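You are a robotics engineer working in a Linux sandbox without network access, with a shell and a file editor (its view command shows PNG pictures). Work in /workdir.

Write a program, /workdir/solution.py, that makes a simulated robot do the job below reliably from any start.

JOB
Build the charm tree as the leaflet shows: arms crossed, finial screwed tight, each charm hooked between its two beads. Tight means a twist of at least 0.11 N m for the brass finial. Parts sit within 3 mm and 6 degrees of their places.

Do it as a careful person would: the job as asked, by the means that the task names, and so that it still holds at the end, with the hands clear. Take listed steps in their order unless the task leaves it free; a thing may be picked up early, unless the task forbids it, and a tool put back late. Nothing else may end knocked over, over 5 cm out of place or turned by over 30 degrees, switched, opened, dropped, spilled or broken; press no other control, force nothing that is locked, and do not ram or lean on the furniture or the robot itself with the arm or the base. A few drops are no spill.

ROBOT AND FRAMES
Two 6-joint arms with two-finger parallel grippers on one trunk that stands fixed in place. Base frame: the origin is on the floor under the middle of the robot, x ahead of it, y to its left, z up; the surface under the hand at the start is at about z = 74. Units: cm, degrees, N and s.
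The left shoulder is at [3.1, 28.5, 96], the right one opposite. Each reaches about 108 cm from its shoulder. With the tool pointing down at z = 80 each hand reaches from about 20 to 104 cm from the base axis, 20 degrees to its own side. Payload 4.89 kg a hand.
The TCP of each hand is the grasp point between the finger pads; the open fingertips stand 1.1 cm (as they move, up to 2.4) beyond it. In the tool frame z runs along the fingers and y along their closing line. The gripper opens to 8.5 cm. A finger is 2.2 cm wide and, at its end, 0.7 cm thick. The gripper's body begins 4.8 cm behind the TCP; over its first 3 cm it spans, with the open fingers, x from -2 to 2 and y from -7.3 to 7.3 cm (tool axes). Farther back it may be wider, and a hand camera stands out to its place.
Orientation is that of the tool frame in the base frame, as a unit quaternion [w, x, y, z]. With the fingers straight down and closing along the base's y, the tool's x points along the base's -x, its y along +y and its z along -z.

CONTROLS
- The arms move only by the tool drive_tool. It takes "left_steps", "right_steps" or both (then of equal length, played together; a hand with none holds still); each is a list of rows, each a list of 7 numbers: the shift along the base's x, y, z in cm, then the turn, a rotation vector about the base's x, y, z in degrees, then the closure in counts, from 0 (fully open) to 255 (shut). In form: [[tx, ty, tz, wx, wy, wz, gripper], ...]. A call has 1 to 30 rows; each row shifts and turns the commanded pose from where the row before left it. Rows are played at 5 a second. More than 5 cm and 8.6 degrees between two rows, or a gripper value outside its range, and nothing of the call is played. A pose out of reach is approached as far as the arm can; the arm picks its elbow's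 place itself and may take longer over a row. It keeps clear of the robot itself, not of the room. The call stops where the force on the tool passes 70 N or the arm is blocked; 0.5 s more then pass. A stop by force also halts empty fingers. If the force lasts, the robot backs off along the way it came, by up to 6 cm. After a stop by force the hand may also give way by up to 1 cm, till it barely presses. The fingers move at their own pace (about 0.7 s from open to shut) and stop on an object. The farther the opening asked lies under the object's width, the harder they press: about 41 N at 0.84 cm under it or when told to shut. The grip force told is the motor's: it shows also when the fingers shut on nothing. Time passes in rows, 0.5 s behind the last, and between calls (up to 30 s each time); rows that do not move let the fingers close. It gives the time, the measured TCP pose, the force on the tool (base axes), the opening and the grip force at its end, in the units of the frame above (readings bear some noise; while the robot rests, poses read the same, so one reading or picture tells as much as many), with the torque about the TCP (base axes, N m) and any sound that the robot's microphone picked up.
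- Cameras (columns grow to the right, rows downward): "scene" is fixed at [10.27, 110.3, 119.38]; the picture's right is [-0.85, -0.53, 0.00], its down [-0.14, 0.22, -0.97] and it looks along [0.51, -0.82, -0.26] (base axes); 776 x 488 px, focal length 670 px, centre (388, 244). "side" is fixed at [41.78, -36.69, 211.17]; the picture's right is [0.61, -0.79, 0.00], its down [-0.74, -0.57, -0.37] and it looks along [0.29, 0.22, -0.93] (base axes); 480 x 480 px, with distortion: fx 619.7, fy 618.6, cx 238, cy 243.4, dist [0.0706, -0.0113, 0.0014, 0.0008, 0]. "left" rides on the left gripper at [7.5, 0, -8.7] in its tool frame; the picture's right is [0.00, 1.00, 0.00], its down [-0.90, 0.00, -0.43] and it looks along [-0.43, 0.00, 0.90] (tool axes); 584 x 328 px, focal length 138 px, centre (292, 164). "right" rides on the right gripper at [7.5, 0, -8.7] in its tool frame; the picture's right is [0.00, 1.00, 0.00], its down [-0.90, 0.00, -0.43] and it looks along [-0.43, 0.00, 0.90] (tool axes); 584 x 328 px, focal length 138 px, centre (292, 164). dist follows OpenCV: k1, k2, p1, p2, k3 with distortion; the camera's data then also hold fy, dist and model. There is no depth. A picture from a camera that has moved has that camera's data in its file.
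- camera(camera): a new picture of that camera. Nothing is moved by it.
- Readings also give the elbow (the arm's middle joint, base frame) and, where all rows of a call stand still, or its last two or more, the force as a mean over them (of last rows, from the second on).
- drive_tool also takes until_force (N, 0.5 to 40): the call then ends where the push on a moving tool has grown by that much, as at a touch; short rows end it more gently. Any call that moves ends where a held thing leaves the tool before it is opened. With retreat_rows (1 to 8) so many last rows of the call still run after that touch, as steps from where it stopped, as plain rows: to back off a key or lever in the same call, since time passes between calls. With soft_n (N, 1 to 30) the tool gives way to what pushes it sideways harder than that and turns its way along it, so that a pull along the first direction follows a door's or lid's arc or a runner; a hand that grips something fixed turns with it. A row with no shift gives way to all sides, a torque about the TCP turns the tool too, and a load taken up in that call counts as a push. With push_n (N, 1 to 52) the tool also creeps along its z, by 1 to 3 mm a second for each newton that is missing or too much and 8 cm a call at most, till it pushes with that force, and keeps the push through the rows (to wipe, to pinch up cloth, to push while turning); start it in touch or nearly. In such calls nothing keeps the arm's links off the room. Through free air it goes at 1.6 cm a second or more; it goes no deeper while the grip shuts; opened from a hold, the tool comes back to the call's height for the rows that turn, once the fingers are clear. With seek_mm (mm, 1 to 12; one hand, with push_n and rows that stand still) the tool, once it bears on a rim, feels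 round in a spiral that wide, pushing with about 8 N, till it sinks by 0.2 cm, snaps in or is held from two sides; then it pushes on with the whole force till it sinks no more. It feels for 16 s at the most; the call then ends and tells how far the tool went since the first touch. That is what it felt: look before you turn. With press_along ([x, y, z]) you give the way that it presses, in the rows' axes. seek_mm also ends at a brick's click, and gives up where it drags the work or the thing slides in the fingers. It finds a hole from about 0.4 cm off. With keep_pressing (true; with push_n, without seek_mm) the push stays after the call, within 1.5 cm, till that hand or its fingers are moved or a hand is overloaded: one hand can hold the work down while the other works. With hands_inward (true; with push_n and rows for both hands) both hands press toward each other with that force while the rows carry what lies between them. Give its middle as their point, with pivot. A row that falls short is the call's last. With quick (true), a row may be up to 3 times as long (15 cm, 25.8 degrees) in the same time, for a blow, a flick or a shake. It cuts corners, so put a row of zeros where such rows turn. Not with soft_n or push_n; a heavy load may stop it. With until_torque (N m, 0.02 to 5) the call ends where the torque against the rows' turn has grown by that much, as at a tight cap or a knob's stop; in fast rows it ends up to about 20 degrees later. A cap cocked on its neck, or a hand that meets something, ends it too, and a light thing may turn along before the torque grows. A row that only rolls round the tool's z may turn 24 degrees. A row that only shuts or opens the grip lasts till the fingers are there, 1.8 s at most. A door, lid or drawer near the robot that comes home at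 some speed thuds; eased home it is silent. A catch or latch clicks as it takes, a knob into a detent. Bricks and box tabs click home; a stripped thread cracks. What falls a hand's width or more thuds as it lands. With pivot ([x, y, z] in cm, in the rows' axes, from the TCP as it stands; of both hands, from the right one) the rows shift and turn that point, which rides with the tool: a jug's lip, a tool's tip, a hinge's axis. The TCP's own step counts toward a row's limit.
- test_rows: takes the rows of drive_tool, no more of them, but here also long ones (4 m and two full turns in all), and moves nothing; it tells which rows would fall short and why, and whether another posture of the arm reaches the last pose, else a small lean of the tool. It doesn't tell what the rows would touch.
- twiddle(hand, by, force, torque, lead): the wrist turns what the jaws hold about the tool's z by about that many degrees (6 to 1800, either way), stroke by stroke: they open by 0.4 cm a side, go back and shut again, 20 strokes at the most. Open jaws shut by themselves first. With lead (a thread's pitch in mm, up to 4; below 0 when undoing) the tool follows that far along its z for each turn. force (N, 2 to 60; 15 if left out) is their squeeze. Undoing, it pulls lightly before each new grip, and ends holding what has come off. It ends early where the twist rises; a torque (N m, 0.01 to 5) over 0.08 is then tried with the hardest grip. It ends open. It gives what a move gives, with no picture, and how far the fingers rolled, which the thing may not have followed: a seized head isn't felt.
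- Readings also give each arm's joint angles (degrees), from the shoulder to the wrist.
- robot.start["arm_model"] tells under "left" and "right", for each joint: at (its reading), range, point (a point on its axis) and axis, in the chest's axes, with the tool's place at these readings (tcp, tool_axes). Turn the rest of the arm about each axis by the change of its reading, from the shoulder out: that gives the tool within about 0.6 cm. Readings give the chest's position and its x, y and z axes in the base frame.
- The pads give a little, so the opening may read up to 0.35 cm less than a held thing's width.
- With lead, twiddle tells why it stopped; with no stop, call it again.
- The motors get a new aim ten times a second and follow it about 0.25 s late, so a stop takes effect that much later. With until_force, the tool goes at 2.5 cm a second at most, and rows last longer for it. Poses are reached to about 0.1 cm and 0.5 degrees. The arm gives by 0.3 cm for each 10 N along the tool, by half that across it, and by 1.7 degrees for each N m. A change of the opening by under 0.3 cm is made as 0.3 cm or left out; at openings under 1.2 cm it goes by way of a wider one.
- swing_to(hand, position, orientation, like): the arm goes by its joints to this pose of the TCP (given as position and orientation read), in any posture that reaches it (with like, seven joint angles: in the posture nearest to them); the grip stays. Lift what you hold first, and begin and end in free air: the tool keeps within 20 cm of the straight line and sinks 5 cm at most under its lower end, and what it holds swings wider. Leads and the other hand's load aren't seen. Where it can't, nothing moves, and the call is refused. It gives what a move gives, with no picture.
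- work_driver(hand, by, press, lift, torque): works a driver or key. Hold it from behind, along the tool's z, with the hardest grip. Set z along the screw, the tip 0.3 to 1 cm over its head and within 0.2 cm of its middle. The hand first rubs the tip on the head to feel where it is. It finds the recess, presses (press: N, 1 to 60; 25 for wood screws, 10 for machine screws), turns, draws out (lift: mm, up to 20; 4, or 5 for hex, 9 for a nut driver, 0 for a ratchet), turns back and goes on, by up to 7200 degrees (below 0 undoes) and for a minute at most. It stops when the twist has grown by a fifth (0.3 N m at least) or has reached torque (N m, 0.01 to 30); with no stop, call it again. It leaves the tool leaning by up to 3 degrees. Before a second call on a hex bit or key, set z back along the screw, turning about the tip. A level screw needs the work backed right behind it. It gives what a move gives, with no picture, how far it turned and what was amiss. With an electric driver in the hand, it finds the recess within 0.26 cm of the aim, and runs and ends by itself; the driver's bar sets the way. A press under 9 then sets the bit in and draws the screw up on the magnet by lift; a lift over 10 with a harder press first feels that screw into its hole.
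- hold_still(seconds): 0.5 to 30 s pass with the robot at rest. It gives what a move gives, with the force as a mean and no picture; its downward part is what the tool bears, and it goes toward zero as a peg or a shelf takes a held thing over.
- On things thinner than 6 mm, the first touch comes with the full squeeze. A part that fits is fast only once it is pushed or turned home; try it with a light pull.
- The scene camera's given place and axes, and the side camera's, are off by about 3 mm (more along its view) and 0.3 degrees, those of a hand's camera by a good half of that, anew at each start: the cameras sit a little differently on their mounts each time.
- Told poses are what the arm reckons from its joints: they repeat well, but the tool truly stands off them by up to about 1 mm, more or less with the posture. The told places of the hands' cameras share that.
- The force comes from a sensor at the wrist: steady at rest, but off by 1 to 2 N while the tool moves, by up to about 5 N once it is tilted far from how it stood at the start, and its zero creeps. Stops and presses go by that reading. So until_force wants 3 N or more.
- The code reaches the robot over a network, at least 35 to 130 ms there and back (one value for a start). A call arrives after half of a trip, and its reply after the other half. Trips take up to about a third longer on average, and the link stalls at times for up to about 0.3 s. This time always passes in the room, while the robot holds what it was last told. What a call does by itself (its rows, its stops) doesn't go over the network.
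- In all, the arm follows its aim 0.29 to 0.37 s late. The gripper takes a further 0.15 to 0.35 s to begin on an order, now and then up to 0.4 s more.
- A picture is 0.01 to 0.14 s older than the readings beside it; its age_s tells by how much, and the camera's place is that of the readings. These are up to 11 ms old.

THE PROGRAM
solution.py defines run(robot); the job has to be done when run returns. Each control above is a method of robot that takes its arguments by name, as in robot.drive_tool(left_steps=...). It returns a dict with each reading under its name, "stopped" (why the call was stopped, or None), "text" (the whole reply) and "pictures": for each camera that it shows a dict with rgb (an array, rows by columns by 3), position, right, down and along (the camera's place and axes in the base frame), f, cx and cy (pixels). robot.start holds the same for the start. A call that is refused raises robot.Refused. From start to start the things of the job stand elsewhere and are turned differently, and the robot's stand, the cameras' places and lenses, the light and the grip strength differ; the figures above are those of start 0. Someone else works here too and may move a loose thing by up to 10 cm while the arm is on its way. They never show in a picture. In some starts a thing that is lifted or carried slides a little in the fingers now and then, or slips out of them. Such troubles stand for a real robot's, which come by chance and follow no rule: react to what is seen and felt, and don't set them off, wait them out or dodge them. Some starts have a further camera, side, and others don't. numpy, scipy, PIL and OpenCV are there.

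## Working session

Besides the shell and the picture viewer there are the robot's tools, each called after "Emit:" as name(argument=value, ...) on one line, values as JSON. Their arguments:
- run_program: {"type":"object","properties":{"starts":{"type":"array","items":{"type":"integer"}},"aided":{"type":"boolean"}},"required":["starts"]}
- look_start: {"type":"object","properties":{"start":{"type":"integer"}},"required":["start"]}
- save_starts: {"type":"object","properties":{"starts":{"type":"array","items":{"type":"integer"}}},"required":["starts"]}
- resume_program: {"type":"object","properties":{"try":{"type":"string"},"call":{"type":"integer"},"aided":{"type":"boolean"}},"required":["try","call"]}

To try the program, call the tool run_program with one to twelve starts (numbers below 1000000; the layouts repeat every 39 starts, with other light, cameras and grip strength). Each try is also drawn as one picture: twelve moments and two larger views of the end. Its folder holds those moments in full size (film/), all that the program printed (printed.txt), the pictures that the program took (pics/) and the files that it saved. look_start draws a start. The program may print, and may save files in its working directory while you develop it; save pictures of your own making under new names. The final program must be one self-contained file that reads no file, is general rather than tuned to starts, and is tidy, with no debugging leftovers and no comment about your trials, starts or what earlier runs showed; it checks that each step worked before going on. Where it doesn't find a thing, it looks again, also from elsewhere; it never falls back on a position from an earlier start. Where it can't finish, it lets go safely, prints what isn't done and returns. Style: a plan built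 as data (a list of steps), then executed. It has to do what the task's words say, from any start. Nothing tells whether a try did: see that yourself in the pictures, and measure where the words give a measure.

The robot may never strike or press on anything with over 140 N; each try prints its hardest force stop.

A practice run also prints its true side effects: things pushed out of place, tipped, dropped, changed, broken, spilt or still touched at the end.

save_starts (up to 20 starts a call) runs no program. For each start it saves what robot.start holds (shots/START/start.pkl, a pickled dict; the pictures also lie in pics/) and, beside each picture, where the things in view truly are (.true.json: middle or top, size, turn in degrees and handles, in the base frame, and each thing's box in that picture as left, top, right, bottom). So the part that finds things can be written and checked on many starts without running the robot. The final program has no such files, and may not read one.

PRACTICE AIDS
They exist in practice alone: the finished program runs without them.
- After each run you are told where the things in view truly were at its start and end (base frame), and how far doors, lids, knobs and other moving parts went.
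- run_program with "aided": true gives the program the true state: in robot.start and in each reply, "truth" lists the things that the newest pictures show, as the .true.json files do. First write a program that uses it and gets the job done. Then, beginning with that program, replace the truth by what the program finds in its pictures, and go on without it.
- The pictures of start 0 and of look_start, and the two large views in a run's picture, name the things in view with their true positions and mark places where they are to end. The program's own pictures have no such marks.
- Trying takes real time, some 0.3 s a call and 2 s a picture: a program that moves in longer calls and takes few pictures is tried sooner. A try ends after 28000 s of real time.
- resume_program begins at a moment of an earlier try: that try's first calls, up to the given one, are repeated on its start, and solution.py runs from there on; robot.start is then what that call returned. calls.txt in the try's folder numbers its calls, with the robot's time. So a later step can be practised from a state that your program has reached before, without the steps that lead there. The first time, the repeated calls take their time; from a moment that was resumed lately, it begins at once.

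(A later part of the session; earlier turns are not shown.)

```bash
cd /workdir && cat src/d_bench.py src/g_robot.py src/y_plan.py src/z_rec.py build.py
```

```text
# ---------------------------------------------------------------------------------------------------
# The bench: what stands where, and the choice of grips and of the tree's site
# ---------------------------------------------------------------------------------------------------

Transfer = namedtuple('Transfer', 'cost hand thing grip goal')

OPEN_TO_TAKE, OPEN_TO_LEAVE = 2.0, 1.2
BACK_OFF, LIFT = 6.0, 3.2


def strain(hand, poses, width, obstacles, edge, load=None):
    """How awkward a short run of tool poses is: 0 when easy, infinite when it cannot be done."""
    angles = ARMS[hand].joints(poses)
    if np.isnan(angles).any() or abs(np.diff(angles, axis=0)).max(initial=0) > 45:
        return np.inf
    spare = ARMS[hand].room(angles, width, obstacles, edge, load).min()
    if spare < 0:
        return np.inf
    margin = np.minimum(angles - JOINT_LOW, JOINT_HIGH - angles).min(0)
    return 1.5 * max(0, 1 - spare) + np.maximum(0, 1 - margin / 18).sum()


def gripping(thing, grip):
    """The tool's pose to take a thing; one taken askew turns square as the fingers shut."""
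    return thing.pose @ turn(z=grip.askew) @ grip.pose


def way_in(pose):
    return [pose @ shift(z=-back) for back in (BACK_OFF, BACK_OFF / 2, 0)]


def sinking(*heights):
    """A way down onto a goal, as shifts in the base frame."""
    return [shift(z=height) for height in heights]


def on_way(goal, offset):
    """A goal shifted by an offset, whose z is upward and whose x and y go with the goal's heading."""
    level = turn(z=heading(goal))
    return shift(*place(level, offset[:3, 3])) @ goal


SETTING = sinking(1.5, 0.6, 0)


class Bench:
    """The things seen on the table, the x of its near edge and the y of its ends."""

    def __init__(self, things=(), edge=50.0, ends=(-90.0, 90.0)):
        self.things, self.edge, self.ends = list(things), edge, ends

    def all(self, kind):
        return [thing for thing in self.things if thing.kind == kind]

    def loose(self, kind):
        return [thing for thing in self.all(kind) if thing.seat is None]

    def tree(self):
        return [thing for thing in self.things if thing.seat is not None]

    def missing(self):
        """The kind of each thing that should be there and is not."""
        return [kind for kind, count in STOCK.items() for _ in range(count - len(self.all(kind)))]

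    def balls(self, without=()):
        return np.vstack([thing.balls() for thing in self.things if thing not in without] + [(0, 0, 0, 0)])

    def taking(self, hand, thing, grip):
        """The strain of reaching for a thing and lifting it."""
        pose = gripping(thing, grip)
        return strain(hand, way_in(pose) + [shift(z=LIFT) @ pose], grip.width + OPEN_TO_TAKE, self.balls(), self.edge)

    def leaving(self, hand, thing, grip, goal, way):
        """The strain of bringing a thing along a way to a goal, letting go and backing off."""
        course = [on_way(goal, offset) for offset in way]
        poses, others = [pose @ grip.pose for pose in course], self.balls([thing])
        cost = strain(hand, poses[:-1], grip.width, others, self.edge)
        if cost < np.inf:
            cost = max(cost, strain(hand, way_in(poses[-1]), grip.width + OPEN_TO_LEAVE,
                                    np.vstack([others, thing.balls(course[-1])]), self.edge))
            loose = self.balls([thing] + self.tree())
            if min(apart(thing.balls(pose), loose) for pose in course) < 0.4:
                return np.inf
        return cost

    def transfers(self, things, goals, way, rescue=False, held=None):
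        """The ways to bring one of the things to one of the goals, given as (pose, cost); the easiest first.

        Each is judged by its joint travel first, and more closely only once it heads the queue.
        """
        queue, taking = [], {}
        for hand, thing in product([held.hand] if held else HANDS, things if goals else []):
            grips = [held.grip] if held else [*thing.model.grips, *(thing.rescues() if rescue else [])]
            arrivals = np.array([on_way(goal, way[0]) for goal, _ in goals])
            for grip in grips:
                start = ARMS[hand].joints(gripping(thing, grip), 12 if held else 0)
                if not np.isnan(start).any():
                    ends = ARMS[hand].joints(arrivals @ grip.pose)
                    costs = (norm((ends - start) * JOINT_TRAVEL, axis=1) + 0.15 * abs(ends[:, 5])) / 100 + grip.cost
                    for k in np.flatnonzero(np.isfinite(costs)):
                        queue.append((costs[k] + goals[k][1], len(queue), bool(held), hand, thing, grip, goals[k][0]))
        heapq.heapify(queue)
        while queue:
            cost, number, stage, *choice = heapq.heappop(queue)
            key = choice[0], choice[1], id(choice[2])
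            if stage == 2:
                yield Transfer(cost, *choice)
                continue
            if stage == 0 and key not in taking:
                taking[key] = self.taking(*choice[:3])
            cost += self.leaving(*choice, way) if stage else taking[key]
            if cost < np.inf:
                heapq.heappush(queue, (cost, number, stage + 1, *choice))

    def free_spots(self, radius, without, liking, count, keep_off=np.zeros((0, 4))):
        """Up to count well-spread (cost, x, y) with room for a disc, the best liked first."""
        others = np.vstack([self.balls(without), keep_off])
        spots, chosen = [], []
        for x, y in product(np.arange(self.edge + radius + 2, self.edge + 33, 1.5), np.arange(-48, 48, 1.5)):
            room = (norm(others[:, :2] - (x, y), axis=1) - others[:, 3]).min() - radius
            if room > 1.0:
                spots.append((liking(x, y) + 2 * max(0, 1 - room / 5), x, y))
        for cost, x, y in sorted(spots):
            if len(chosen) < count and all(np.hypot(x - u, y - v) > 4 for _, u, v in chosen):
                chosen.append((cost, x, y))
        return chosen

    def in_the_way(self, site):
        """The small loose parts that stand on a site for the tree, or too close to it."""
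        return [thing for thing in self.loose('spacer') + self.loose('finial') if gap(thing.pose, site) < 10.5]

    def resting_places(self, thing, site):
        """Goals on the bare table for a part, to either side of the tree's site.

        As a last resort, one that has fallen is only moved to open ground, and stays the way up that it is.
        """
        stands = [(stand, 0.3 * rank) for rank, stand in enumerate(thing.model.stands)]
        if lean(thing.pose) > 30:
            attitude = shift(*-thing.middle()) @ thing.pose
            balls = thing.balls(attitude)
            stands.append((shift(z=(balls[:, 3] - balls[:, 2]).max()) @ attitude, 8))
        keep_off = np.array([(*site[:3, 3], 13.0)])
        others, goals = np.vstack([self.balls([thing]), keep_off]), []
        spots = [spot for side in (-22, 22) for spot in self.free_spots(
            4, [thing], lambda x, y: np.hypot(max(x - 68, 0), 0.5 * (y - side)) / 10, 4, keep_off)]
        for (cost, x, y), yaw, (stand, penalty) in product(set(spots), range(0, 360, 30), stands):
            goal = shift(x, y, TABLE) @ turn(z=yaw) @ stand
            balls = thing.balls(goal)
            if apart(balls, others) > 1.5 and balls[:, 0].min() > self.edge + 2:
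                goals.append((goal, cost + penalty))
        return goals

    def stopovers(self, thing, site, goals, way):
        """The few resting places that a part can be brought to, and taken from again to one of the goals."""
        good, tried = [], []
        for transfer in self.transfers([thing], self.resting_places(thing, site), SETTING, rescue=True):
            if len(good) == 6 or len(tried) == 60:
                break
            if not any(transfer.goal is goal for goal, _ in tried):
                tried.append((transfer.goal, 0))
                rested = Thing(thing.kind, transfer.goal)
                rested.settle(np.inf)
                bench = Bench([rested if each is thing else each for each in self.things], self.edge)
                good += [(transfer.goal, onward.cost) for onward in islice(bench.transfers([rested], goals, way), 1)]
        return good or tried[:6]

    def rehearse(self, steps, site, limit):
        """What all the steps would cost with the tree at a site; infinite from the limit on."""
        bench = Bench([Thing(thing.kind, thing.pose) for thing in self.things], self.edge, self.ends)
        moves = [([thing], bench.resting_places(thing, site), SETTING, None) for thing in bench.in_the_way(site)]
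        total = 2.0 * len(moves)
        moves += [(step.kind, goals_for(step, site), step.way, step.seat) for step in steps if step.kind]
        for things, goals, way, seat in moves:
            best = next(bench.transfers(things if seat is None else bench.loose(things), goals, way), None)
            total += best.cost if best else 30
            if total >= limit:
                return np.inf
            if best:
                best.thing.pose, best.thing.seat = best.goal, seat
        return total

    def choose_site(self, steps):
        """Where, and how turned, the foot should stand so that every step is within easy reach."""
        foot = self.all('foot')[0]

        def liking(x, y):
            here = shift(x, y, TABLE)
            return np.hypot(max(x - 66, 0), 0.7 * y) / 4 + 2 * len(self.in_the_way(here)) + gap(here, foot.pose) / 30

        best, best_cost = None, 150
        small = self.loose('spacer') + self.loose('finial')
        for rank, (_, x, y) in enumerate(self.free_spots(7.2, [foot] + small, liking, 14)):
            for yaw in (45, 135, 0, 90) if rank < 4 or best_cost > 45 else ():
                site = shift(x, y, TABLE) @ turn(z=yaw)
                crowding = 3 * max(0, 1 - apart(foot.balls(site), self.balls([foot] + self.in_the_way(site))) / 5)
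                cost = crowding + self.rehearse(steps, site, best_cost - crowding)
                if cost < best_cost:
                    best, best_cost = site, cost
        return best

    def close_lookouts(self, thing, count=3):
        """Hands and poses from which to see a thing from close by and from sides well apart."""
        point, others = thing.middle(), self.balls([thing])
        obstacles = np.vstack([others, thing.balls() + (0, 0, 0, 1.5), (*point, 6.5 if 'charm' in thing.kind else 3.5)])
        options, chosen = [], []
        for hand, yaw, tilt, back in product(HANDS, range(0, 360, 30), (-25, 0, 25, 50, 70), (6, 10, 15, 21)):
            pose = shift(*point) @ turn(z=yaw) @ turn(y=-tilt) @ DOWN @ shift(z=-back)
            sight = place(pose, CAMERA) - point
            sight /= norm(sight)
            cost = strain(hand, [pose], WIDE_OPEN, obstacles, self.edge) + back / 5
            if cost < np.inf:
                hidden = apart(chain(point + 3 * sight, point + 14 * sight, 0.8), others) < 0
                options.append((cost + 4 * hidden + 4 * max(0, 0.55 - sight[2]), hand, pose, sight))
        while options and len(chosen) < count:
            chosen.append(min(options, key=lambda option: option[0] + sum(
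                0.5 * (option[1] != hand) + max(0, 55 - angle(option[3], sight)) / 8 for _, hand, _, sight in chosen)))
        return [(hand, pose) for _, hand, pose, _ in chosen]


def goals_for(step, site):
    """The poses, with their costs, in which a step's part may sit on a tree at a site."""
    if step.kind.endswith('charm'):
        return [(site @ step.seat, 0), (site @ step.seat @ turn(z=180), 0.7)]
    return [(site @ step.seat @ turn(z=yaw), 0) for yaw in MODELS[step.kind].turns]


# ---------------------------------------------------------------------------------------------------
# Moving and looking
# ---------------------------------------------------------------------------------------------------

Hold = namedtuple('Hold', 'hand thing grip seen')

WIDTH_PER_COUNT, SHUT = 0.0335, 255
TOUCH, BUMP = 4.0, 8.0
PARKED = {'left': shift(52, 44, 113) @ DOWN, 'right': shift(52, -44, 113) @ DOWN}
LOOKOUTS = [('right', 71, -24, 110, 0), ('right', 91, -16, 108, 15), ('left', 71, 32, 110, 0),
            ('left', 93, 34, 108, 20), ('left', 91, 12, 108, 20), ('left', 72, 6, 110, 0)]
FURTHER_LOOKOUTS = [('left', 82, 20, 108, 5), ('left', 84, 52, 108, 5), ('left', 63, 18, 108, -10),
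                    ('right', 78, -6, 109, 5), ('right', 84, -42, 108, 5), ('right', 63, -12, 108, -10)]


class Hands:
    """The robot's two hands and their cameras, with the bench that they must keep clear of."""

    def __init__(self, robot):
        self.robot, self.readings = robot, dict(robot.start)
        self.closure = dict.fromkeys(HANDS, 0)
        self.bench, self.held, self.lenses = Bench(), None, {}

    def tool(self, hand):
        w, x, y, z = self.readings[hand + '_orientation']
        pose = shift(*self.readings[hand + '_position'])
        pose[:3, :3] = Rotation.from_quat([x, y, z, w]).as_matrix()
        return pose

    def width(self, hand):
        return self.readings[hand + '_grip_width']

    def holds(self, hand):
        return self.held is not None and self.held.hand == hand

    def note(self, reply):
        """Keep a reply's readings; gives why the call was stopped, if it was."""
        self.readings.update(reply)
        if self.held:
            self.held.thing.pose = self.tool(self.held.hand) @ inv(self.held.grip.pose)
        return reply['stopped']

    def play(self, hand, poses, pause=1, **guard):
        """Drive a hand from where it truly stands through poses; gives why it stopped early, if it did."""
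        poses = [self.tool(hand), *poses]
        steps = [step_between(a, b) for a, b in zip(poses, poses[1:])] + [np.zeros(6)] * pause
        rows = [[*map(float, step), self.closure[hand]] for step in steps]
        for first in range(0, len(rows), 30):
            stopped = self.note(self.robot.drive_tool(**{hand + '_steps': rows[first:first + 30]}, **guard))
            if stopped and self.held and 'left the tool' in stopped:
                raise Setback(f'the {self.held.thing.kind} has slipped out')
            if stopped:
                return stopped
        return None

    def slide(self, hand, pose, stride=1.5, **guard):
        """A short straight move."""
        return self.play(hand, line(self.tool(hand), pose, stride), **guard)

    def open(self, hand, width=WIDE_OPEN):
        if self.holds(hand):
            self.held = None
        closure = int(np.clip((WIDE_OPEN - width) / WIDTH_PER_COUNT, 0, SHUT))
        if closure != self.closure[hand]:
            self.closure[hand] = closure
            self.play(hand, [], pause=4)

    def shut(self, hand):
        self.closure[hand] = SHUT
        self.play(hand, [], pause=5)

    def guarded(self, hand, pose):
        """A short straight move in which nothing should be met."""
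        if self.slide(hand, pose, 0.5, until_force=BUMP):
            raise Setback(f'the {hand} hand met something')

    def way(self, hand, start, goal, beside, hold=None):
        """A clear way for a hand, empty or with a hold, while the other hand stands at beside."""
        obstacles = np.vstack([self.bench.balls([hold.thing] if hold else []), ARMS[other(hand)].balls(beside)])
        if hold:
            load = hold.thing.balls(inv(hold.grip.pose))
            return ARMS[hand].route(start, goal, hold.grip.width, obstacles, self.bench.edge, load)
        return ARMS[hand].route(start, goal, self.width(hand), obstacles, self.bench.edge)

    def travel_to(self, hand, goal):
        """Bring a hand to a pose by a clear way, with a halt at each corner so that none is cut."""
        legs = self.way(hand, self.tool(hand), goal, self.tool(other(hand)), self.held if self.holds(hand) else None)
        if legs is None:
            raise Setback(f'the {hand} hand has no clear way')
        poses = [self.tool(hand)]
        for leg in legs:
            for pose, following in zip(leg, leg[1:]):
                step = step_between(poses[-1], following)
                if norm(step[:3]) > 3.6 or norm(step[3:]) > 8.0:
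                    poses += line(poses[-1], pose, 4.5, 8.4)
            if gap(poses[-1], leg[-1]) > 0.01 or leg is legs[-1]:
                poses += line(poses[-1], leg[-1], 4.5, 8.4) + [leg[-1]]
        stopped = self.play(hand, poses[1:], pause=0)
        if stopped or gap(self.tool(hand), goal) > 1.0:
            raise Setback(f'the {hand} hand did not arrive ({stopped or "out of reach"})')

    def park(self, hand):
        if gap(self.tool(hand), PARKED[hand]) > 2:
            self.travel_to(hand, PARKED[hand])

    def go(self, hand, goal):
        self.park(other(hand))
        self.travel_to(hand, goal)

    def look(self, hand):
        picture = self.robot.camera(camera=hand)['pictures'][hand]
        view = View(picture, self.tool(hand), self.width(hand))
        return view.correct(*self.lenses[hand]) if hand in self.lenses else view

    def look_around(self, lookouts):
        """Views from (hand, x, y, z, tilt) with open fingers; the first ones also calibrate the cameras."""
        views = {hand: [] for hand in HANDS}
        for hand, x, y, z, tilt in lookouts:
            self.go(hand, shift(x, y, z) @ turn(y=-tilt) @ DOWN)
            self.open(hand)
            views[hand].append(self.look(hand))
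        for hand in set(HANDS) - set(self.lenses):
            white = table_white(views[hand])
            offset = mount_offset([view.correct(white, np.zeros(3)) for view in views[hand]])
            self.lenses[hand] = white, offset
            for view in views[hand]:
                view.correct(1, offset)
        return views['left'] + views['right']


# ---------------------------------------------------------------------------------------------------
# The plan, in the leaflet's order. A step has an action, the kind of part, the step whose part carries
# it, its seat in the tree's frame, the way to that seat, and the places (up, aside) from the start of
# that way at which the hand stops to look.
# ---------------------------------------------------------------------------------------------------

Step = namedtuple('Step', 'name action kind on seat way looks', defaults=(None,) * 5)

LOWER, UPPER = shift(z=16.1), shift(z=21.5) @ turn(z=90)
HOOKING = [shift(-4, 0, 2.4), shift(-0.7, 0, 2.4), shift(-0.25, 0, 1.95), shift(0, 0, 1.4), shift(0, 0, 0.1)]
BESIDE, ABOVE = [(0, 3.5)], [(3, 0), (0, 0)]


def hanging(name, colour, arm, along):
    """The step that hangs a charm so far along an arm."""
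    hub, facing = {'lower arm': (LOWER, 90), 'upper arm': (UPPER, -90)}[arm]
    return Step(name, Job.hang, colour + ' charm', arm, hub @ shift(along, 0, 0.33) @ turn(z=facing), HOOKING, [(0, 0)])


PLAN = [
    Step('foot', Job.stand_foot, 'foot', None, np.eye(4), SETTING),
    Step('mast', Job.put_on, 'mast', 'foot', shift(z=1.7), sinking(3.2, 1.9, 0), ABOVE),
    Step('lower arm', Job.put_on, 'arm', 'mast', LOWER, sinking(9.0, 6.65, 1.0), BESIDE),
    Step('spacer', Job.put_on, 'spacer', 'mast', shift(z=17.5), sinking(7.6, 5.25, 0), BESIDE),
    Step('upper arm', Job.put_on, 'arm', 'mast', UPPER, sinking(3.6, 1.25, 0), BESIDE),
    Step('finial', Job.put_on, 'finial', 'mast', shift(z=23.5), sinking(1.6, 0.5, 0), BESIDE),
    Step('finial tight', Job.screw_down, on='finial', seat=shift(z=22.9)),
    hanging('first yellow charm', 'yellow', 'lower arm', GAPS[0]),
    hanging('second yellow charm', 'yellow', 'lower arm', -GAPS[0]),
    hanging('first red charm', 'red', 'lower arm', GAPS[1]),
    hanging('second red charm', 'red', 'lower arm', -GAPS[1]),
    hanging('first green charm', 'green', 'upper arm', GAPS[0]),
    hanging('second green charm', 'green', 'upper arm', -GAPS[0]),
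    hanging('first blue charm', 'blue', 'upper arm', GAPS[1]),
    hanging('second blue charm', 'blue', 'upper arm', -GAPS[1]),
    Step('inspection', Job.inspect, on='foot'),
]


def run(robot):
    job = Job(robot, PLAN)
    job.carry_out()
    undone = [step.name for step in job.undone()]
    print('Not done: ' + ', '.join(undone) if undone else 'The charm tree is built.')


import pickle as _pk, sys as _sys, time as _time, traceback as _tb
_n=[0]; _log=open('log.txt','w'); _calls=[0]; _t0=_time.time()
_KINDS={'round black foot':'foot','red mast':'mast','beaded arm':'arm','red spacer':'spacer','brass finial':'finial','mast block':'mast block','charm block':'charm block','yellow pouch charm':'yellow charm','red ball charm':'red charm','green pouch charm':'green charm','blue ball charm':'blue charm'}
_MID={'foot':1.8,'mast':11.15,'arm':.7,'spacer':2,'finial':1.7,'mast block':1.3,'charm block':1.5}
def _L(self,*a):
    print('%6.1f c%03d'%(self.readings['time'],_calls[0]),*a,file=_log,flush=True)
def _r(a,n=2): return '('+' '.join(('%.'+str(n)+'f')%x for x in a)+')'
def _err(self,thing):
    ts=[t for t in (getattr(self,'truth',None) or []) if _KINDS.get(t['name'])==thing.kind]
    if not ts: return thing.kind+' no truth'
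    mid=place(thing.pose,(0,0,_MID.get(thing.kind,-4.52)))
    t=min(ts,key=lambda t:norm(mid-t['centre']))
    sym={'foot':90,'mast':90,'arm':180}.get(thing.kind,360)
    return '%s err %s yaw %.1f lean %.1f/%s'%(thing.kind,_r(mid-t['centre']),0 if thing.kind in('spacer','finial') else (heading(thing.pose)-t['yaw']+sym/2)%sym-sym/2,lean(thing.pose),t.get('tilt',0))
def _look(self, hand):
    r=self.robot.camera(camera=hand); picture=r['pictures'][hand]
    f=_sys._getframe(1); tag=f.f_code.co_name+'-'+f.f_back.f_code.co_name
    _n[0]+=1
    st=[(t.kind,t.pose,t.seat) for t in self.bench.things]
    held=None if not self.held else (self.held.hand,self.bench.things.index(self.held.thing),self.held.grip.pose,self.held.grip.width,self.held.seen)
    _pk.dump(dict(picture=picture,tool=self.tool(hand),width=self.width(hand),hand=hand,truth=r.get('truth'),tag=tag,things=st,held=held,edge=self.bench.edge,lenses=self.lenses,time=self.readings['time'],
        site=self.site,results={k:self.bench.things.index(t) for k,t in self.results.items() if t in self.bench.things}),open(f'v{_n[0]:03d}.pkl','wb'))
    self.truth=r.get('truth')
    _L(self,'look v%03d'%_n[0],hand,tag,_r(self.tool(hand)[:3,3],1),'tilt %.0f'%(180-lean(self.tool(hand))))
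    view = View(picture, self.tool(hand), self.width(hand))
    return view.correct(*self.lenses[hand]) if hand in self.lenses else view
Hands.look=_look
def _wrap(cls,name,after=None,before=None):
    old=getattr(cls,name)
    def new(self,*a,**k):
        b=before(self,*a,**k) if before else None
        try: r=old(self,*a,**k)
        except Setback as e:
            _L(self,'SETBACK in',name,e); raise
        if after: after(self,b,r,*a,**k)
        return r
    setattr(cls,name,new)
def _note(self,b,r,reply):
    h=self.held.hand if self.held else None
    if r or 'sound' in reply.get('text','').lower() or 'heard' in reply.get('text','').lower():
        _L(self,'  stop:',(r or '').replace('the force on the tool changed by as much as was asked','FORCE').split('; the commanded')[0][:170],'|',[(k,v) for k,v in reply.items() if 'sound' in k or 'heard' in k], (_r(self.readings[h+'_wrist_force'],1),_r(self.held.thing.pose[:3,3]),self.width(h)) if h else '')
_wrap(Hands,'note',_note)
_wrap(Job,'locate',lambda self,b,r,group,view,spread,**k:_L(self,'  locate',len(group),'moved',_r(group[0].pose[:3,3]-b[:3,3]),_err(self,group[0]),'match %.2f'%(match(group[:1],[view],self.bench.things) or -1)),lambda self,group,*a,**k:group[0].pose)
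_wrap(Job,'gauge_grip',lambda self,b,r,view,*a:_L(self,'  gauge',_r(self.held.thing.middle()-b[0]),'turn %.1f'%step_between(inv(b[2]),inv(self.held.grip.pose))[4],'before',b[1],'after',_err(self,self.held.thing)),lambda self,view,*a:(self.held.thing.middle(),_err(self,self.held.thing),self.held.grip.pose))
for _nm in('sink','hook'): _wrap(Job,_nm,lambda self,b,r,goal,way:_L(self,'  fitted',r,_r(self.held.thing.pose[:3,3]-goal[:3,3]),'F',_r(self.readings[self.held.hand+'_wrist_force'],1)))
_wrap(Job,'take',lambda self,b,r,*a:_L(self,'  took',self.held.thing.kind,self.held.hand,self.width(self.held.hand),'F',_r(self.readings[self.held.hand+'_wrist_force'],1)))
_wrap(Job,'survey',lambda self,b,r:_L(self,'survey',len(self.bench.things),'things; tree',len(self.bench.tree()),self.bench.missing(),[t.kind for t in self.bench.things if lean(t.pose)>20]))
_wrap(Job,'study',lambda self,b,r,thing,things:_L(self,'  study',r,'seat' if thing.seat is not None else 'loose',_r(b,1),_r(thing.middle(),1),_err(self,thing),'match %.2f'%_last[0]),lambda self,thing,things:thing.middle())
_last=[0]; _fawu=find_any_way_up
def find_any_way_up(*a):
    _last[0]=_fawu(*a); return _last[0]
_wrap(Hands,'travel_to'); _wrap(Hands,'guarded'); _wrap(Job,'feel_grip'); _wrap(Job,'unload'); _wrap(Job,'aim')
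_wrap(Job,'set_down',lambda self,b,r,goals:_L(self,'  set down'))
_wrap(Job,'choose',lambda self,b,r,things,*a,**k:_L(self,'  choose',[t.kind for t in things],k,None if r is None else '%s cost %.1f lean %.0f tilt %.0f'%(r.hand,r.cost,lean(r.thing.pose),180-lean(r.grip.pose)),'%.1fs'%(_time.time()-b)),lambda self,*a,**k:_time.time())
_wrap(Job,'seen_in_hand',lambda self,b,r,view,guess,*a:_L(self,'  seen',_r(step_between(shift(z=-1.4)@guess,shift(z=-1.4)@r[1])),'match %.2f'%r[0],_err(self,self.held.thing)))
def _step(step):
    def act(self,s):
        _L(self,'== STEP',s.name,'real %.0f'%(_time.time()-_t0))
        try: step.action(self,s)
        except Setback as e:
            _L(self,'!! FAILED',s.name,e); raise
    return step._replace(action=act)
PLAN=[_step(s) for s in PLAN]
class _Robot:
    def __init__(s,r): s.r=r
    def __getattr__(s,k):
        v=getattr(s.r,k)
        if k in('drive_tool','twiddle','camera','hold_still','swing_to','test_rows'):
            def f(*a,**kw):
                _calls[0]+=1; r=v(*a,**kw)
                if k=='twiddle': print('   twiddle',kw,r['time'],r['stopped'],r[kw['hand']+'_position'],r['text'][-150:].replace('\n',' '),file=_log,flush=True)
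                return r
            return f
        return v
_run=run
def run(robot):
    _run(_Robot(robot)); print('real %.0f'%(_time.time()-_t0),file=_log,flush=True)
import sys,glob,os
mode=sys.argv[1] if len(sys.argv)>1 else 'final'
files=[f for f in sorted(glob.glob('/workdir/src/[a-y]_*.py'))]
def text(extra=()): return ''.join(open(f).read() for f in files+[f'/workdir/src/{e}.py' for e in extra])
if __name__=='__main__':
    open('/workdir/solution.py','w').write(text(sys.argv[1:] if mode!='final' else ()))
```

```bash
cd /workdir && cat src/e_view.py src/f_find.py
```

```text
# ---------------------------------------------------------------------------------------------------
# Pictures, and the fitting of models to them
# ---------------------------------------------------------------------------------------------------

Shape = namedtuple('Shape', 'thing colour flat corners pixels')
Edges = namedtuple('Edges', 'view points normals targets weights')

GAMMA = 2.2
SWELLING = 0.4

# A colour is a set of ramps over log(red / green), log(blue / green) and log(brightness), with the
# table's colour as white: (weights of the three, where the ramp is 0, where it is 1).
COLOURS = {
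    'dark': [((0, 0, 1), -0.15, -0.7), ((1, 0, 0), 0.3, 0.15), ((1, 0, 0), -0.35, -0.2), ((0, 1, 0), -0.45, -0.2),
             ((0, 1, 0), 0.4, 0.25)],
    'red': [((1, 0.4, 0), 0.17, 0.45)],
    'green': [((1, 0, 0), -0.06, -0.22), ((0, 1, 0), 0.0, -0.12)],
    'blue': [((-1, 1, 0), 0.15, 0.35), ((0, 1, 0), 0.05, 0.2)],
    'yellow': [((1, 1, 0), -0.12, -0.4), ((1, 0, 0), -0.08, 0.04), ((0, 0, 1), -1.0, -0.6)],
    'gold': [((1.2, 1, 0), -0.02, -0.18), ((1, 0, 0), -0.08, 0.03), ((0, 0, 1), -1.5, -1.0)],
    'wood': [((0, 1, 0), -0.06, -0.2), ((1, 0, 0), 0.03, 0.1), ((1, 0, 0), 0.42, 0.3), ((1.2, 1, 0), -0.32, -0.18)],
    'table': [((1, 0, 0), 0.12, 0.06), ((0, 1, 0), -0.16, -0.08), ((0, 0, 1), -0.6, -0.35)],
}


def camera_pose(picture):
    pose = np.eye(4)
    pose[:3] = np.c_[picture['right'], picture['down'], picture['along'], picture['position']]
    return pose


def sample(image, pixels):
    """An image's values at an array of pixels; 0 outside it."""
    grid = np.reshape(pixels, (-1, np.shape(pixels)[-2], 2)).astype(np.float32)
    return cv2.remap(image, grid, None, cv2.INTER_LINEAR).reshape(np.shape(pixels)[:-1] + image.shape[2:])


def table_grid(xs, ys, z=TABLE):
    return np.dstack([*np.meshgrid(xs, ys, indexing='ij'), np.full((len(xs), len(ys)), z)])


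class View:
    """A hand camera's picture, with the tool's pose and opening when it was taken."""

    def __init__(self, picture, tool, width):
        self.picture, self.tool, self.width = picture, tool, width
        self.camera, self.size = camera_pose(picture), picture['rgb'].shape[:2]
        self.light = cv2.GaussianBlur(picture['rgb'].astype(np.float32) ** GAMMA, (3, 3), 0.5)
        self.rgb, self.maps = self.light ** (1 / GAMMA), {}

    def correct(self, white, offset):
        """Take out the camera's colour cast, and its offset (in the tool's axes) from its told place."""
        self.rgb, self.light, self.maps = self.rgb / np.float32(white), self.light / np.float32(white) ** GAMMA, {}
        self.camera[:3, 3] += self.tool[:3, :3] @ offset
        return self

    def likeness(self, colour):
        """For each pixel, from 0 to 1, how much it looks like a colour."""
        if colour not in self.maps:
            logs = np.log(self.rgb + 0.03)
            features = np.dstack([logs[..., 0] - logs[..., 1], logs[..., 2] - logs[..., 1], logs.max(2)])
            ramps = [(features @ np.float32(weights) - zero) / (one - zero) for weights, zero, one in COLOURS[colour]]
            self.maps[colour] = np.clip(np.min(ramps, axis=0), 0, 1)
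        return self.maps[colour]

    def project(self, points):
        """Pixels and depths of points in the base frame."""
        local = (points - self.camera[:3, 3]) @ self.camera[:3, :3]
        centre = self.picture['cx'] - 0.5, self.picture['cy'] - 0.5
        return self.picture['f'] * local[..., :2] / np.maximum(local[..., 2:], 0.3) + centre, local[..., 2]

    def outline(self, thing, solid, points):
        pixels, depths = self.project(points)
        if depths.min() < 0.5 or (pixels.max(0) < 0).any() or (pixels.min(0) > self.size[::-1]).any():
            return None
        hull = cv2.convexHull(pixels.astype(np.float32), returnPoints=False)[:, 0]
        return Shape(thing, solid.colour, solid.flat, points[hull], pixels[hull])

    def near(self, group, things):
        """The group, and those other things that may overlap it in this picture."""
        def bounds(thing):
            balls = thing.balls()
            pixels, depths = self.project(balls[:, :3])
            radii = 3 + 2 * self.picture['f'] * balls[:, 3:] / np.maximum(depths[:, None], 2)
            return np.r_[(pixels - radii).min(0), -(pixels + radii).max(0)]

        own = np.min([bounds(thing) for thing in group], axis=0)
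        return group + [thing for thing in things if thing not in group and (bounds(thing) + np.roll(own, 2) < 0).all()]

    def draw(self, things):
        """The outlines of all solids from back to front, and an image of which of them each pixel shows."""
        layers = []
        for thing in things:
            covers = np.vstack([cover.balls() for cover in things if cover is not thing] + [(0, 0, 0, 0)])
            for solid in thing.model.solids:
                points = place(thing.pose, solid.points)
                middle = points.mean(0)
                if solid.flat:
                    layers.append((0, points[:, 2].max(), thing, solid, points))
                elif thing.kind != 'mast' or apart(np.array([(*middle, 0)]), covers) > 0:
                    between = abs((points - self.tool[:3, 3]) @ self.tool[:3, 1]).max() < self.width / 2 + 0.6
                    layers.append((3 if between else 1, -norm(middle - self.camera[:3, 3]), thing, solid, points))
        for index, limits in enumerate(gripper_boxes(self.width)[:5]):
            for side in (-1, 1):
                solid = box('dark', limits[0:2], side * limits[2:4], limits[4:6])
                layers.append((2 if index < 3 else 4, 0, None, solid, place(self.tool, solid.points)))
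        shapes = [self.outline(*layer[2:]) for layer in sorted(layers, key=lambda layer: layer[:2])]
        shapes = [shape for shape in shapes if shape]
        shown = np.full(self.size, -1, np.int16)
        for index, shape in enumerate(shapes):
            cv2.fillConvexPoly(shown, np.round(shape.pixels * 16).astype(np.int32), index, shift=4)
        return shapes, shown

    def rim(self, shape):
        """Points along a shape's outline that lie in the picture, with their pixels and outward normals."""
        sides = np.roll(shape.pixels, -1, axis=0) - shape.pixels
        lengths = norm(sides, axis=1) + 1e-9
        ends = np.cumsum(lengths)
        at = np.arange(0.5, ends[-1], 1.5)
        side = np.searchsorted(ends, at)
        share = 1 - (ends[side] - at) / lengths[side]
        points = shape.corners[side] + share[:, None] * (np.roll(shape.corners, -1, axis=0) - shape.corners)[side]
        normals = (sides / lengths[:, None])[side][:, ::-1] * (1, -1)
        pixels = self.project(points)[0]
        inside = ((pixels > 4) & (pixels < np.subtract(self.size[::-1], 5))).all(1)
        return points[inside], pixels[inside], normals[inside]

    def find_edges(self, colour, points, pixels, normals, reach):
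        """Where, along each normal and within reach, the colour gives way to something else."""
        steps = np.arange(-reach - 1.5, reach + 1.6, 0.5)
        probes = pixels[:, None] + normals[:, None] * steps[:, None]
        light, like = sample(self.light, probes), sample(self.likeness(colour), probes)
        slope = norm(light[:, 2:] - light[:, :-2], axis=2)
        score = slope[:, 2:-2] / (0.12 + np.maximum(light[:, :-6], light[:, 6:]).max(2))
        score *= np.clip(like[:, :-6] - like[:, 6:], 0, 1) * np.exp(-0.5 * (steps[3:-3] / reach) ** 2)
        around = score.argmax(1)[:, None] + np.arange(5)
        peak = np.take_along_axis(slope, around, 1)
        peak = np.maximum(peak - 0.6 * peak.max(1, keepdims=True), 0) + 1e-9
        found = (steps[1:-1][around] * peak).sum(1) / peak.sum(1)
        return Edges(self, points, normals, pixels + normals * found[:, None], np.minimum(score.max(1) / 0.08, 1))

    def edges(self, group, things, reach):
        """The edges found for the visible outlines of a group of things."""
        shapes, shown = self.draw(self.near(group, things))
        colours = np.array([shape.colour for shape in shapes] + ['table'])
        rims = {}
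        for index, shape in enumerate(shapes):
            if shape.thing in group:
                points, pixels, normals = self.rim(shape)
                inner, outer = (shown[tuple(np.round(pixels + out * normals).astype(int).T[::-1])] for out in (-0.7, 1.8))
                clear = (inner <= index) & (outer < index) & (colours[outer] != shape.colour)
                if clear.any():
                    rims.setdefault(shape.colour, []).append((points[clear], pixels[clear], normals[clear]))
        return [self.find_edges(colour, *map(np.vstack, zip(*parts)), reach) for colour, parts in rims.items()]

    def filling(self, things):
        """For each thing, the number of pixels it should fill, and how many of them have its colour."""
        shapes, shown = self.draw(things)
        seen = shown >= 0
        counts = np.bincount(shown[seen], minlength=len(shapes))
        sums = {colour: np.bincount(shown[seen], self.likeness(colour)[seen], len(shapes))
                for colour in {shape.colour for shape in shapes}}
        totals = {thing: np.zeros(2) for thing in things}
        for index, shape in enumerate(shapes):
            if shape.thing:
                totals[shape.thing] += counts[index], sums[shape.colour][index]
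        return totals


def misses(edges, pose=np.eye(4)):
    """By how many pixels the outline, moved by a pose, falls short of the edges found."""
    return ((edges.targets - edges.view.project(place(pose, edges.points))[0]) * edges.normals).sum(1)


def best_move(found, frame, spread, so_far, scale, focus=None):
    """The small move (shift and turn in a frame) that brings outlines onto their edges.

    spread is how far each of the six may be expected to go, so_far how far they have gone.
    Each colour may look up to about SWELLING pixels fatter or thinner than it is, which says nothing
    of its distance. Edges near the focus, if there is one, count the most.
    """
    def moved(move):
        return frame @ stepped(np.eye(4), move) @ inv(frame)

    free = np.flatnonzero(spread)
    start = np.concatenate([misses(edges) for edges in found])
    slopes = np.array([start - np.concatenate([misses(edges, moved(unit * 0.01)) for edges in found])
                       for unit in np.eye(6)[free]]).T / 0.01
    weights = np.concatenate([edges.weights for edges in found])
    if focus is not None:
        weights = weights / (1 + (norm(np.vstack([edges.points for edges in found]) - focus, axis=1) / 7) ** 2)
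    swelling = np.repeat(np.eye(len(found)), [len(edges.points) for edges in found], axis=0)
    slopes = np.c_[slopes, swelling]
    prior = 1 / np.square(np.r_[np.take(spread, free), np.full(len(found), SWELLING)])
    solution, gone = np.zeros(len(prior)), np.r_[so_far[free], np.zeros(len(found))]
    for _ in range(6):
        trusted = slopes.T * weights / (1 + ((start - slopes @ solution) / scale) ** 2)
        solution = np.linalg.solve(trusted @ slopes + np.diag(prior), trusted @ start - prior * gone)
    move = np.zeros(6)
    move[free] = solution[:len(free)]
    return move, moved(move)


def fit(group, views, things, spread, frame=None, focus=None, reaches=(6, 3, 2, 1.5)):
    """Move a group of things as one until its outlines lie on the edges in the views."""
    frame = shift(*group[0].pose[:3, 3]) if frame is None else frame
    so_far = np.zeros(6)
    for reach in reaches:
        found = [edges for view in views for edges in view.edges(group, things, reach)]
        if not found:
            return
        move, pose = best_move(found, frame, spread, so_far, reach / 3, focus)
        so_far, frame = so_far + move, shift(*(place(pose, frame[:3, 3]) - frame[:3, 3])) @ frame
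        for thing in group:
            thing.pose = pose @ thing.pose


def match(group, views, things):
    """From 0 to 1, how well a group's colours and outline agree with the views; None if it is hidden."""
    filled, outlined = np.zeros(2), np.zeros(2)
    for view in views:
        totals = view.filling(view.near(group, things))
        filled += sum(totals[thing] for thing in group)
        for edges in view.edges(group, things, 2):
            outlined += len(edges.points), (edges.weights * np.exp(-0.5 * (misses(edges) / 0.9) ** 2)).sum()
    if filled[0] < 15 or outlined[0] < 6:
        return None
    return filled[1] / filled[0] * outlined[1] / outlined[0]


def table_white(views):
    """The table's colour in the raw pictures of one camera."""
    grid = table_grid(np.arange(70, 100), np.arange(-40, 41))
    colours = []
    for view in views:
        pixels = view.project(grid)[0]
        colours.append(sample(view.rgb, pixels)[sample(np.float32(view.draw([])[1] < 0), pixels) > 0.99])
    colours = np.vstack(colours)
    return np.median(colours[colours[:, 2] > np.percentile(colours[:, 2], 25)], axis=0)


def mount_offset(views):
    """How far a camera truly sits from its told place, by where it sees the tips of its own fingers."""
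    offset = np.zeros(3)
    for reach in (6, 3, 2, 2):
        found = []
        for view, side in product(views, (-1, 1)):
            face, tip = side * view.width / 2, fingertip(view.width)
            pad = box('dark', 1.1, (face, face + side * 0.6), (tip - 3.6, tip))
            points, pixels, normals = view.rim(view.outline(None, pad, place(view.tool, pad.points - offset)))
            local = place(inv(view.tool), points) + offset
            bare = (local[:, 2] > tip - 0.6) | ((local[:, 0] < 0) & (local[:, 2] > tip - 3.0))
            edges = view.find_edges('dark', points[bare], pixels[bare], normals[bare], reach)
            found.append(edges._replace(view=views[0], points=place(views[0].camera @ inv(view.camera), edges.points)))
        offset -= best_move(found, views[0].tool, (0.3, 0.3, 0.3, 0, 0, 0), np.r_[-offset, 0, 0, 0], reach / 3)[0][:3]
    return offset


# ---------------------------------------------------------------------------------------------------
# Finding things on the table
# ---------------------------------------------------------------------------------------------------

CELL = 0.5
ON_TABLE = (1.0, 1.0, 0, 0, 0, 6)
AS_A_TREE = (0.4, 0.4, 0, 0.15, 0.15, 1.0)
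LEAST_MATCH = {'foot': 0.35, 'mast': 0.3, 'arm': 0.22, 'spacer': 0.22, 'finial': 0.25, 'mast block': 0.4,
               'charm block': 0.4, 'yellow charm': 0.2, 'red charm': 0.13, 'green charm': 0.13, 'blue charm': 0.05}


def evidence(views, clear, colour, points):
    """How much the views in which points are in the clear agree that they have a colour."""
    total, weight = 0, 0.4
    for view, mask in zip(views, clear):
        pixels, depths = view.project(points)
        seen = sample(mask, pixels) * (depths > 1)
        total, weight = total + seen * sample(view.likeness(colour), pixels), weight + seen
    return total / weight


def unexplained(view, things, colour):
    """A mask of where something else of a colour could be seen, beside the things already known."""
    shapes, shown = view.draw(things)
    taken = np.array([not shape.flat or shape.colour == colour for shape in shapes] + [False])
    return 1 - cv2.dilate(np.float32(taken[shown]), np.ones((3, 3)))


def table_span(views):
    """The x at which the table begins, and the y of its two ends."""
    xs, ys = np.arange(40, 100, CELL), np.arange(-90, 90, CELL)
    top = evidence(views, [unexplained(view, [], 'table') for view in views], 'table', table_grid(xs, ys))

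    def begin(share):
        return np.argmax(np.cumsum(share.max() / 2 - share))

    near = begin(np.percentile(top[:, abs(ys) < 40], 60, axis=1))
    along = np.percentile(top[near + 2:near + 30], 60, axis=0)
    return xs[near] + CELL / 2, (ys[begin(along)], ys[::-1][begin(along[::-1])])


def guesses(kind, rest, views, bench, count=4):
    """The likeliest poses of a thing in one way of resting, by the colours at its marks."""
    marks = MODELS[kind].marks
    xs, ys = np.arange(bench.edge, bench.edge + 62, CELL), np.arange(bench.ends[0] + 3, bench.ends[1] - 3, CELL)
    clear = {colour: [unexplained(view, bench.things, colour) for view in views] for colour in dict(marks)}
    maps, scores = {}, []
    for yaw in rest.yaws:
        score = 0
        for colour, point in marks:
            x, y, z = np.round(place(turn(z=yaw) @ rest.pose, point) / CELL).astype(int)
            if (colour, z) not in maps:
                maps[colour, z] = np.pad(evidence(views, clear[colour], colour, table_grid(xs, ys, TABLE + z * CELL)), 30)
            score = score + maps[colour, z][30 + x:, 30 + y:][:len(xs), :len(ys)]
        scores.append(cv2.GaussianBlur(score / len(marks), (0, 0), 0.8))
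    best, found = np.max(scores, axis=0), []
    while len(found) < count and best.max() > max(0.15, 0.5 * np.max(scores)):
        i, k = np.unravel_index(best.argmax(), best.shape)
        yaw = rest.yaws[np.argmax([score[i, k] for score in scores])]
        found.append(shift(xs[i], ys[k], TABLE) @ turn(z=yaw) @ rest.pose)
        best[max(i - 5, 0):i + 6, max(k - 5, 0):k + 6] = 0
    return found


def suspects(kind, rests, views, bench):
    """What may be a thing of a kind that the bench does not know yet, as (match, thing), the likeliest first."""
    found = []
    for rest in rests:
        for pose in guesses(kind, rest, views, bench):
            thing = Thing(kind, pose)
            fit([thing], views, bench.things, ON_TABLE, shift(*thing.middle()), reaches=(4, 2))
            found.append((match([thing], views, bench.things) or 0, thing))
    return sorted(found, key=lambda option: -option[0])


def find(kind, views, bench):
    """A thing of a kind, standing in its usual way, that the bench does not know yet; or None."""
    found = suspects(kind, MODELS[kind].rests[:1], views, bench)
    return next((thing for agreement, thing in found if agreement > LEAST_MATCH[kind]), None)


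def agrees(thing, views, things):
    """Whether the views leave it open that a thing is where it is thought to be."""
    agreement = match([thing], views, things)
    return agreement is None or agreement > LEAST_MATCH[thing.kind]


def still_built(tree, views, bench):
    """Those parts of the tree that the views show, wherever it stands now.

    Of the stacked parts, only those above the highest one that is seen can have come off.
    """
    def stand(frame):
        for thing in tree:
            thing.pose = frame @ thing.seat
        return match(tree, views, []) or 0

    foot, frame = find('foot', views, bench), tree[0].pose @ inv(tree[0].seat)
    if foot and len(tree) > 1 and gap(foot.pose, frame) > 0.8:
        frame = shift(*foot.pose[:3, 3]) @ turn(z=heading(frame))
        stand(frame @ turn(z=max(range(-45, 46, 3), key=lambda yaw: stand(frame @ turn(z=yaw)) - abs(yaw) / 1000)))
    fit(tree, views, tree, AS_A_TREE)
    charms = [thing for thing in tree if thing.kind.endswith('charm')]
    stack = sorted(set(tree) - set(charms), key=lambda thing: thing.seat[2, 3])
    while stack and not agrees(stack[-1], views, tree):
        stack.pop()
    return stack + [thing for thing in charms if agrees(thing, views, tree)]


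def skin(model):
    """For each colour of a model, points just under its surface."""
    points = {}
    for solid in model.solids:
        inward = solid.points.mean(0) - solid.points
        points.setdefault(solid.colour, []).extend(solid.points + inward * np.minimum(0.25 / norm(inward, axis=1), 1)[:, None])
    return {colour: np.random.default_rng(0).permutation(found)[:24] for colour, found in points.items()}


def likely_poses(thing, views, things, count=6):
    """Poses, any way up and near its present place, in which a thing's colours lie on those in the views.

    A crowd of random poses climbs toward agreement by ever smaller steps, and is thinned on the way.
    """
    marks, middle = skin(thing.model), thing.model.middle
    clear = {colour: [unexplained(view, things, colour) for view in views] for colour in marks}

    def scores(places, turns):
        total = 0
        for colour, points in marks.items():
            points = places[:, None] + (points - middle) @ turns.as_matrix().transpose(0, 2, 1)
            total += np.sqrt(0.05 + (evidence(views, clear[colour], colour, points) * (points[..., 2] > TABLE)).mean(1))
        return total

    random, crowd = np.random.default_rng(0), 3000
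    places = thing.middle() + random.normal(0, 1.0, (crowd, 3))
    turns, best = Rotation.random(crowd, random), np.zeros(crowd)
    turning = 1.2 / max(norm(points - middle, axis=1).max() for points in marks.values())
    for size in np.geomspace(1.0, 0.08, 90):
        tried = places + random.normal(0, 0.5 * size, places.shape)
        turned = turns * Rotation.from_rotvec(random.normal(0, size, places.shape) * (turning, turning, 0.8))
        score = scores(tried, turned)
        better = score > best
        places[better], turns[better], best[better] = tried[better], turned[better], score[better]
        order = np.argsort(-best)[:max(len(best) * 19 // 20, 200)]
        places, turns, best = places[order], turns[order], best[order]
    poses = []
    for where, rotation in zip(places, turns.as_matrix()):
        pose = shift(*where)
        pose[:3, :3] = rotation
        if len(poses) < count and all(thing.unlikeness(pose @ shift(*-middle), known) > 0.5 for known in poses):
            poses.append(pose @ shift(*-middle))
    return poses


def find_any_way_up(thing, views, things):
    """Give a thing the pose that agrees best with close views of it; gives how well that is."""
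    others, tried = [each for each in things if each is not thing], []
    for thing.pose in [thing.pose] + likely_poses(thing, views, others):
        fit([thing], views, others, (0.5, 0.5, 0.5, 8, 8, 8), shift(*thing.middle()), reaches=(4, 3, 2, 1.5))
        tried.append((match([thing], views, others) or 0, thing.pose))
    agreement, thing.pose = max(tried, key=lambda option: option[0])
    return agreement


def square_up(foot, views):
    """Turn the foot's pose so that its socket's rim and hole lie where the shading changes."""
    def contrast(pose):
        total = 0
        for view, yaw, (half, across) in product(views, range(0, 360, 90), ((2.0, 0.35), (0.73, 0.3))):
            pairs = [[(half + side * across, y, 3.6) for y in np.linspace(-0.8, 0.8, 9) * half] for side in (-1, 1)]
            inner, outer = sample(view.rgb, view.project(place(pose @ turn(z=yaw), pairs))[0])[..., 1]
            total += np.sqrt(abs(inner - outer) + 0.01).sum()
        return total

    foot.pose = max((foot.pose @ turn(z=yaw) for yaw in range(-44, 46, 2)), key=contrast)


def hook_showing(charms, views, things):
    """How well the hooks of some charms lie on what looks like gold."""
    total = 0
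    for view in views:
        shapes, shown = view.draw(view.near(charms, things))
        hooks = np.array([shape.thing in charms and shape.colour == 'gold' for shape in shapes] + [False])
        total += (view.likeness('gold')[hooks[shown]] - 0.3).sum()
    return total


def face_hooks(charms, yaws, views, things):
    """Give standing charms the one heading, of those offered, in which their hooks show best."""
    def face(yaw):
        for charm in charms:
            charm.pose = shift(*charm.pose[:3, 3]) @ turn(z=yaw)
        return hook_showing(charms, views, things)

    face(max(yaws, key=face))


def take_stock(views, bench):
    """Find, in views of the whole table, every thing that the bench does not know yet."""
    new = []
    for kind in bench.missing():
        thing = find(kind, views, bench)
        if thing:
            bench.things.append(thing)
            new.append(thing)
    for mast, block in product(bench.loose('mast'), bench.all('mast block')):
        if gap(mast.pose, block.pose) < 2:
            mast.pose = shift(*mast.pose[:3, 3]) @ turn(z=heading(block.pose))
    charms = [thing for thing in new if thing.kind.endswith('charm')]
    if charms:
        yaws = [heading(block.pose) + yaw for block in bench.all('charm block') for yaw in range(0, 360, 90)]
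        face_hooks(charms, yaws or range(0, 360, 15), views, bench.things)
    for thing in new:
        fit([thing], views, bench.things, (0.5, 0.5, 0, 0, 0, 0.5), reaches=(2, 1.5))
        if thing.kind == 'foot':
            square_up(thing, views)
```

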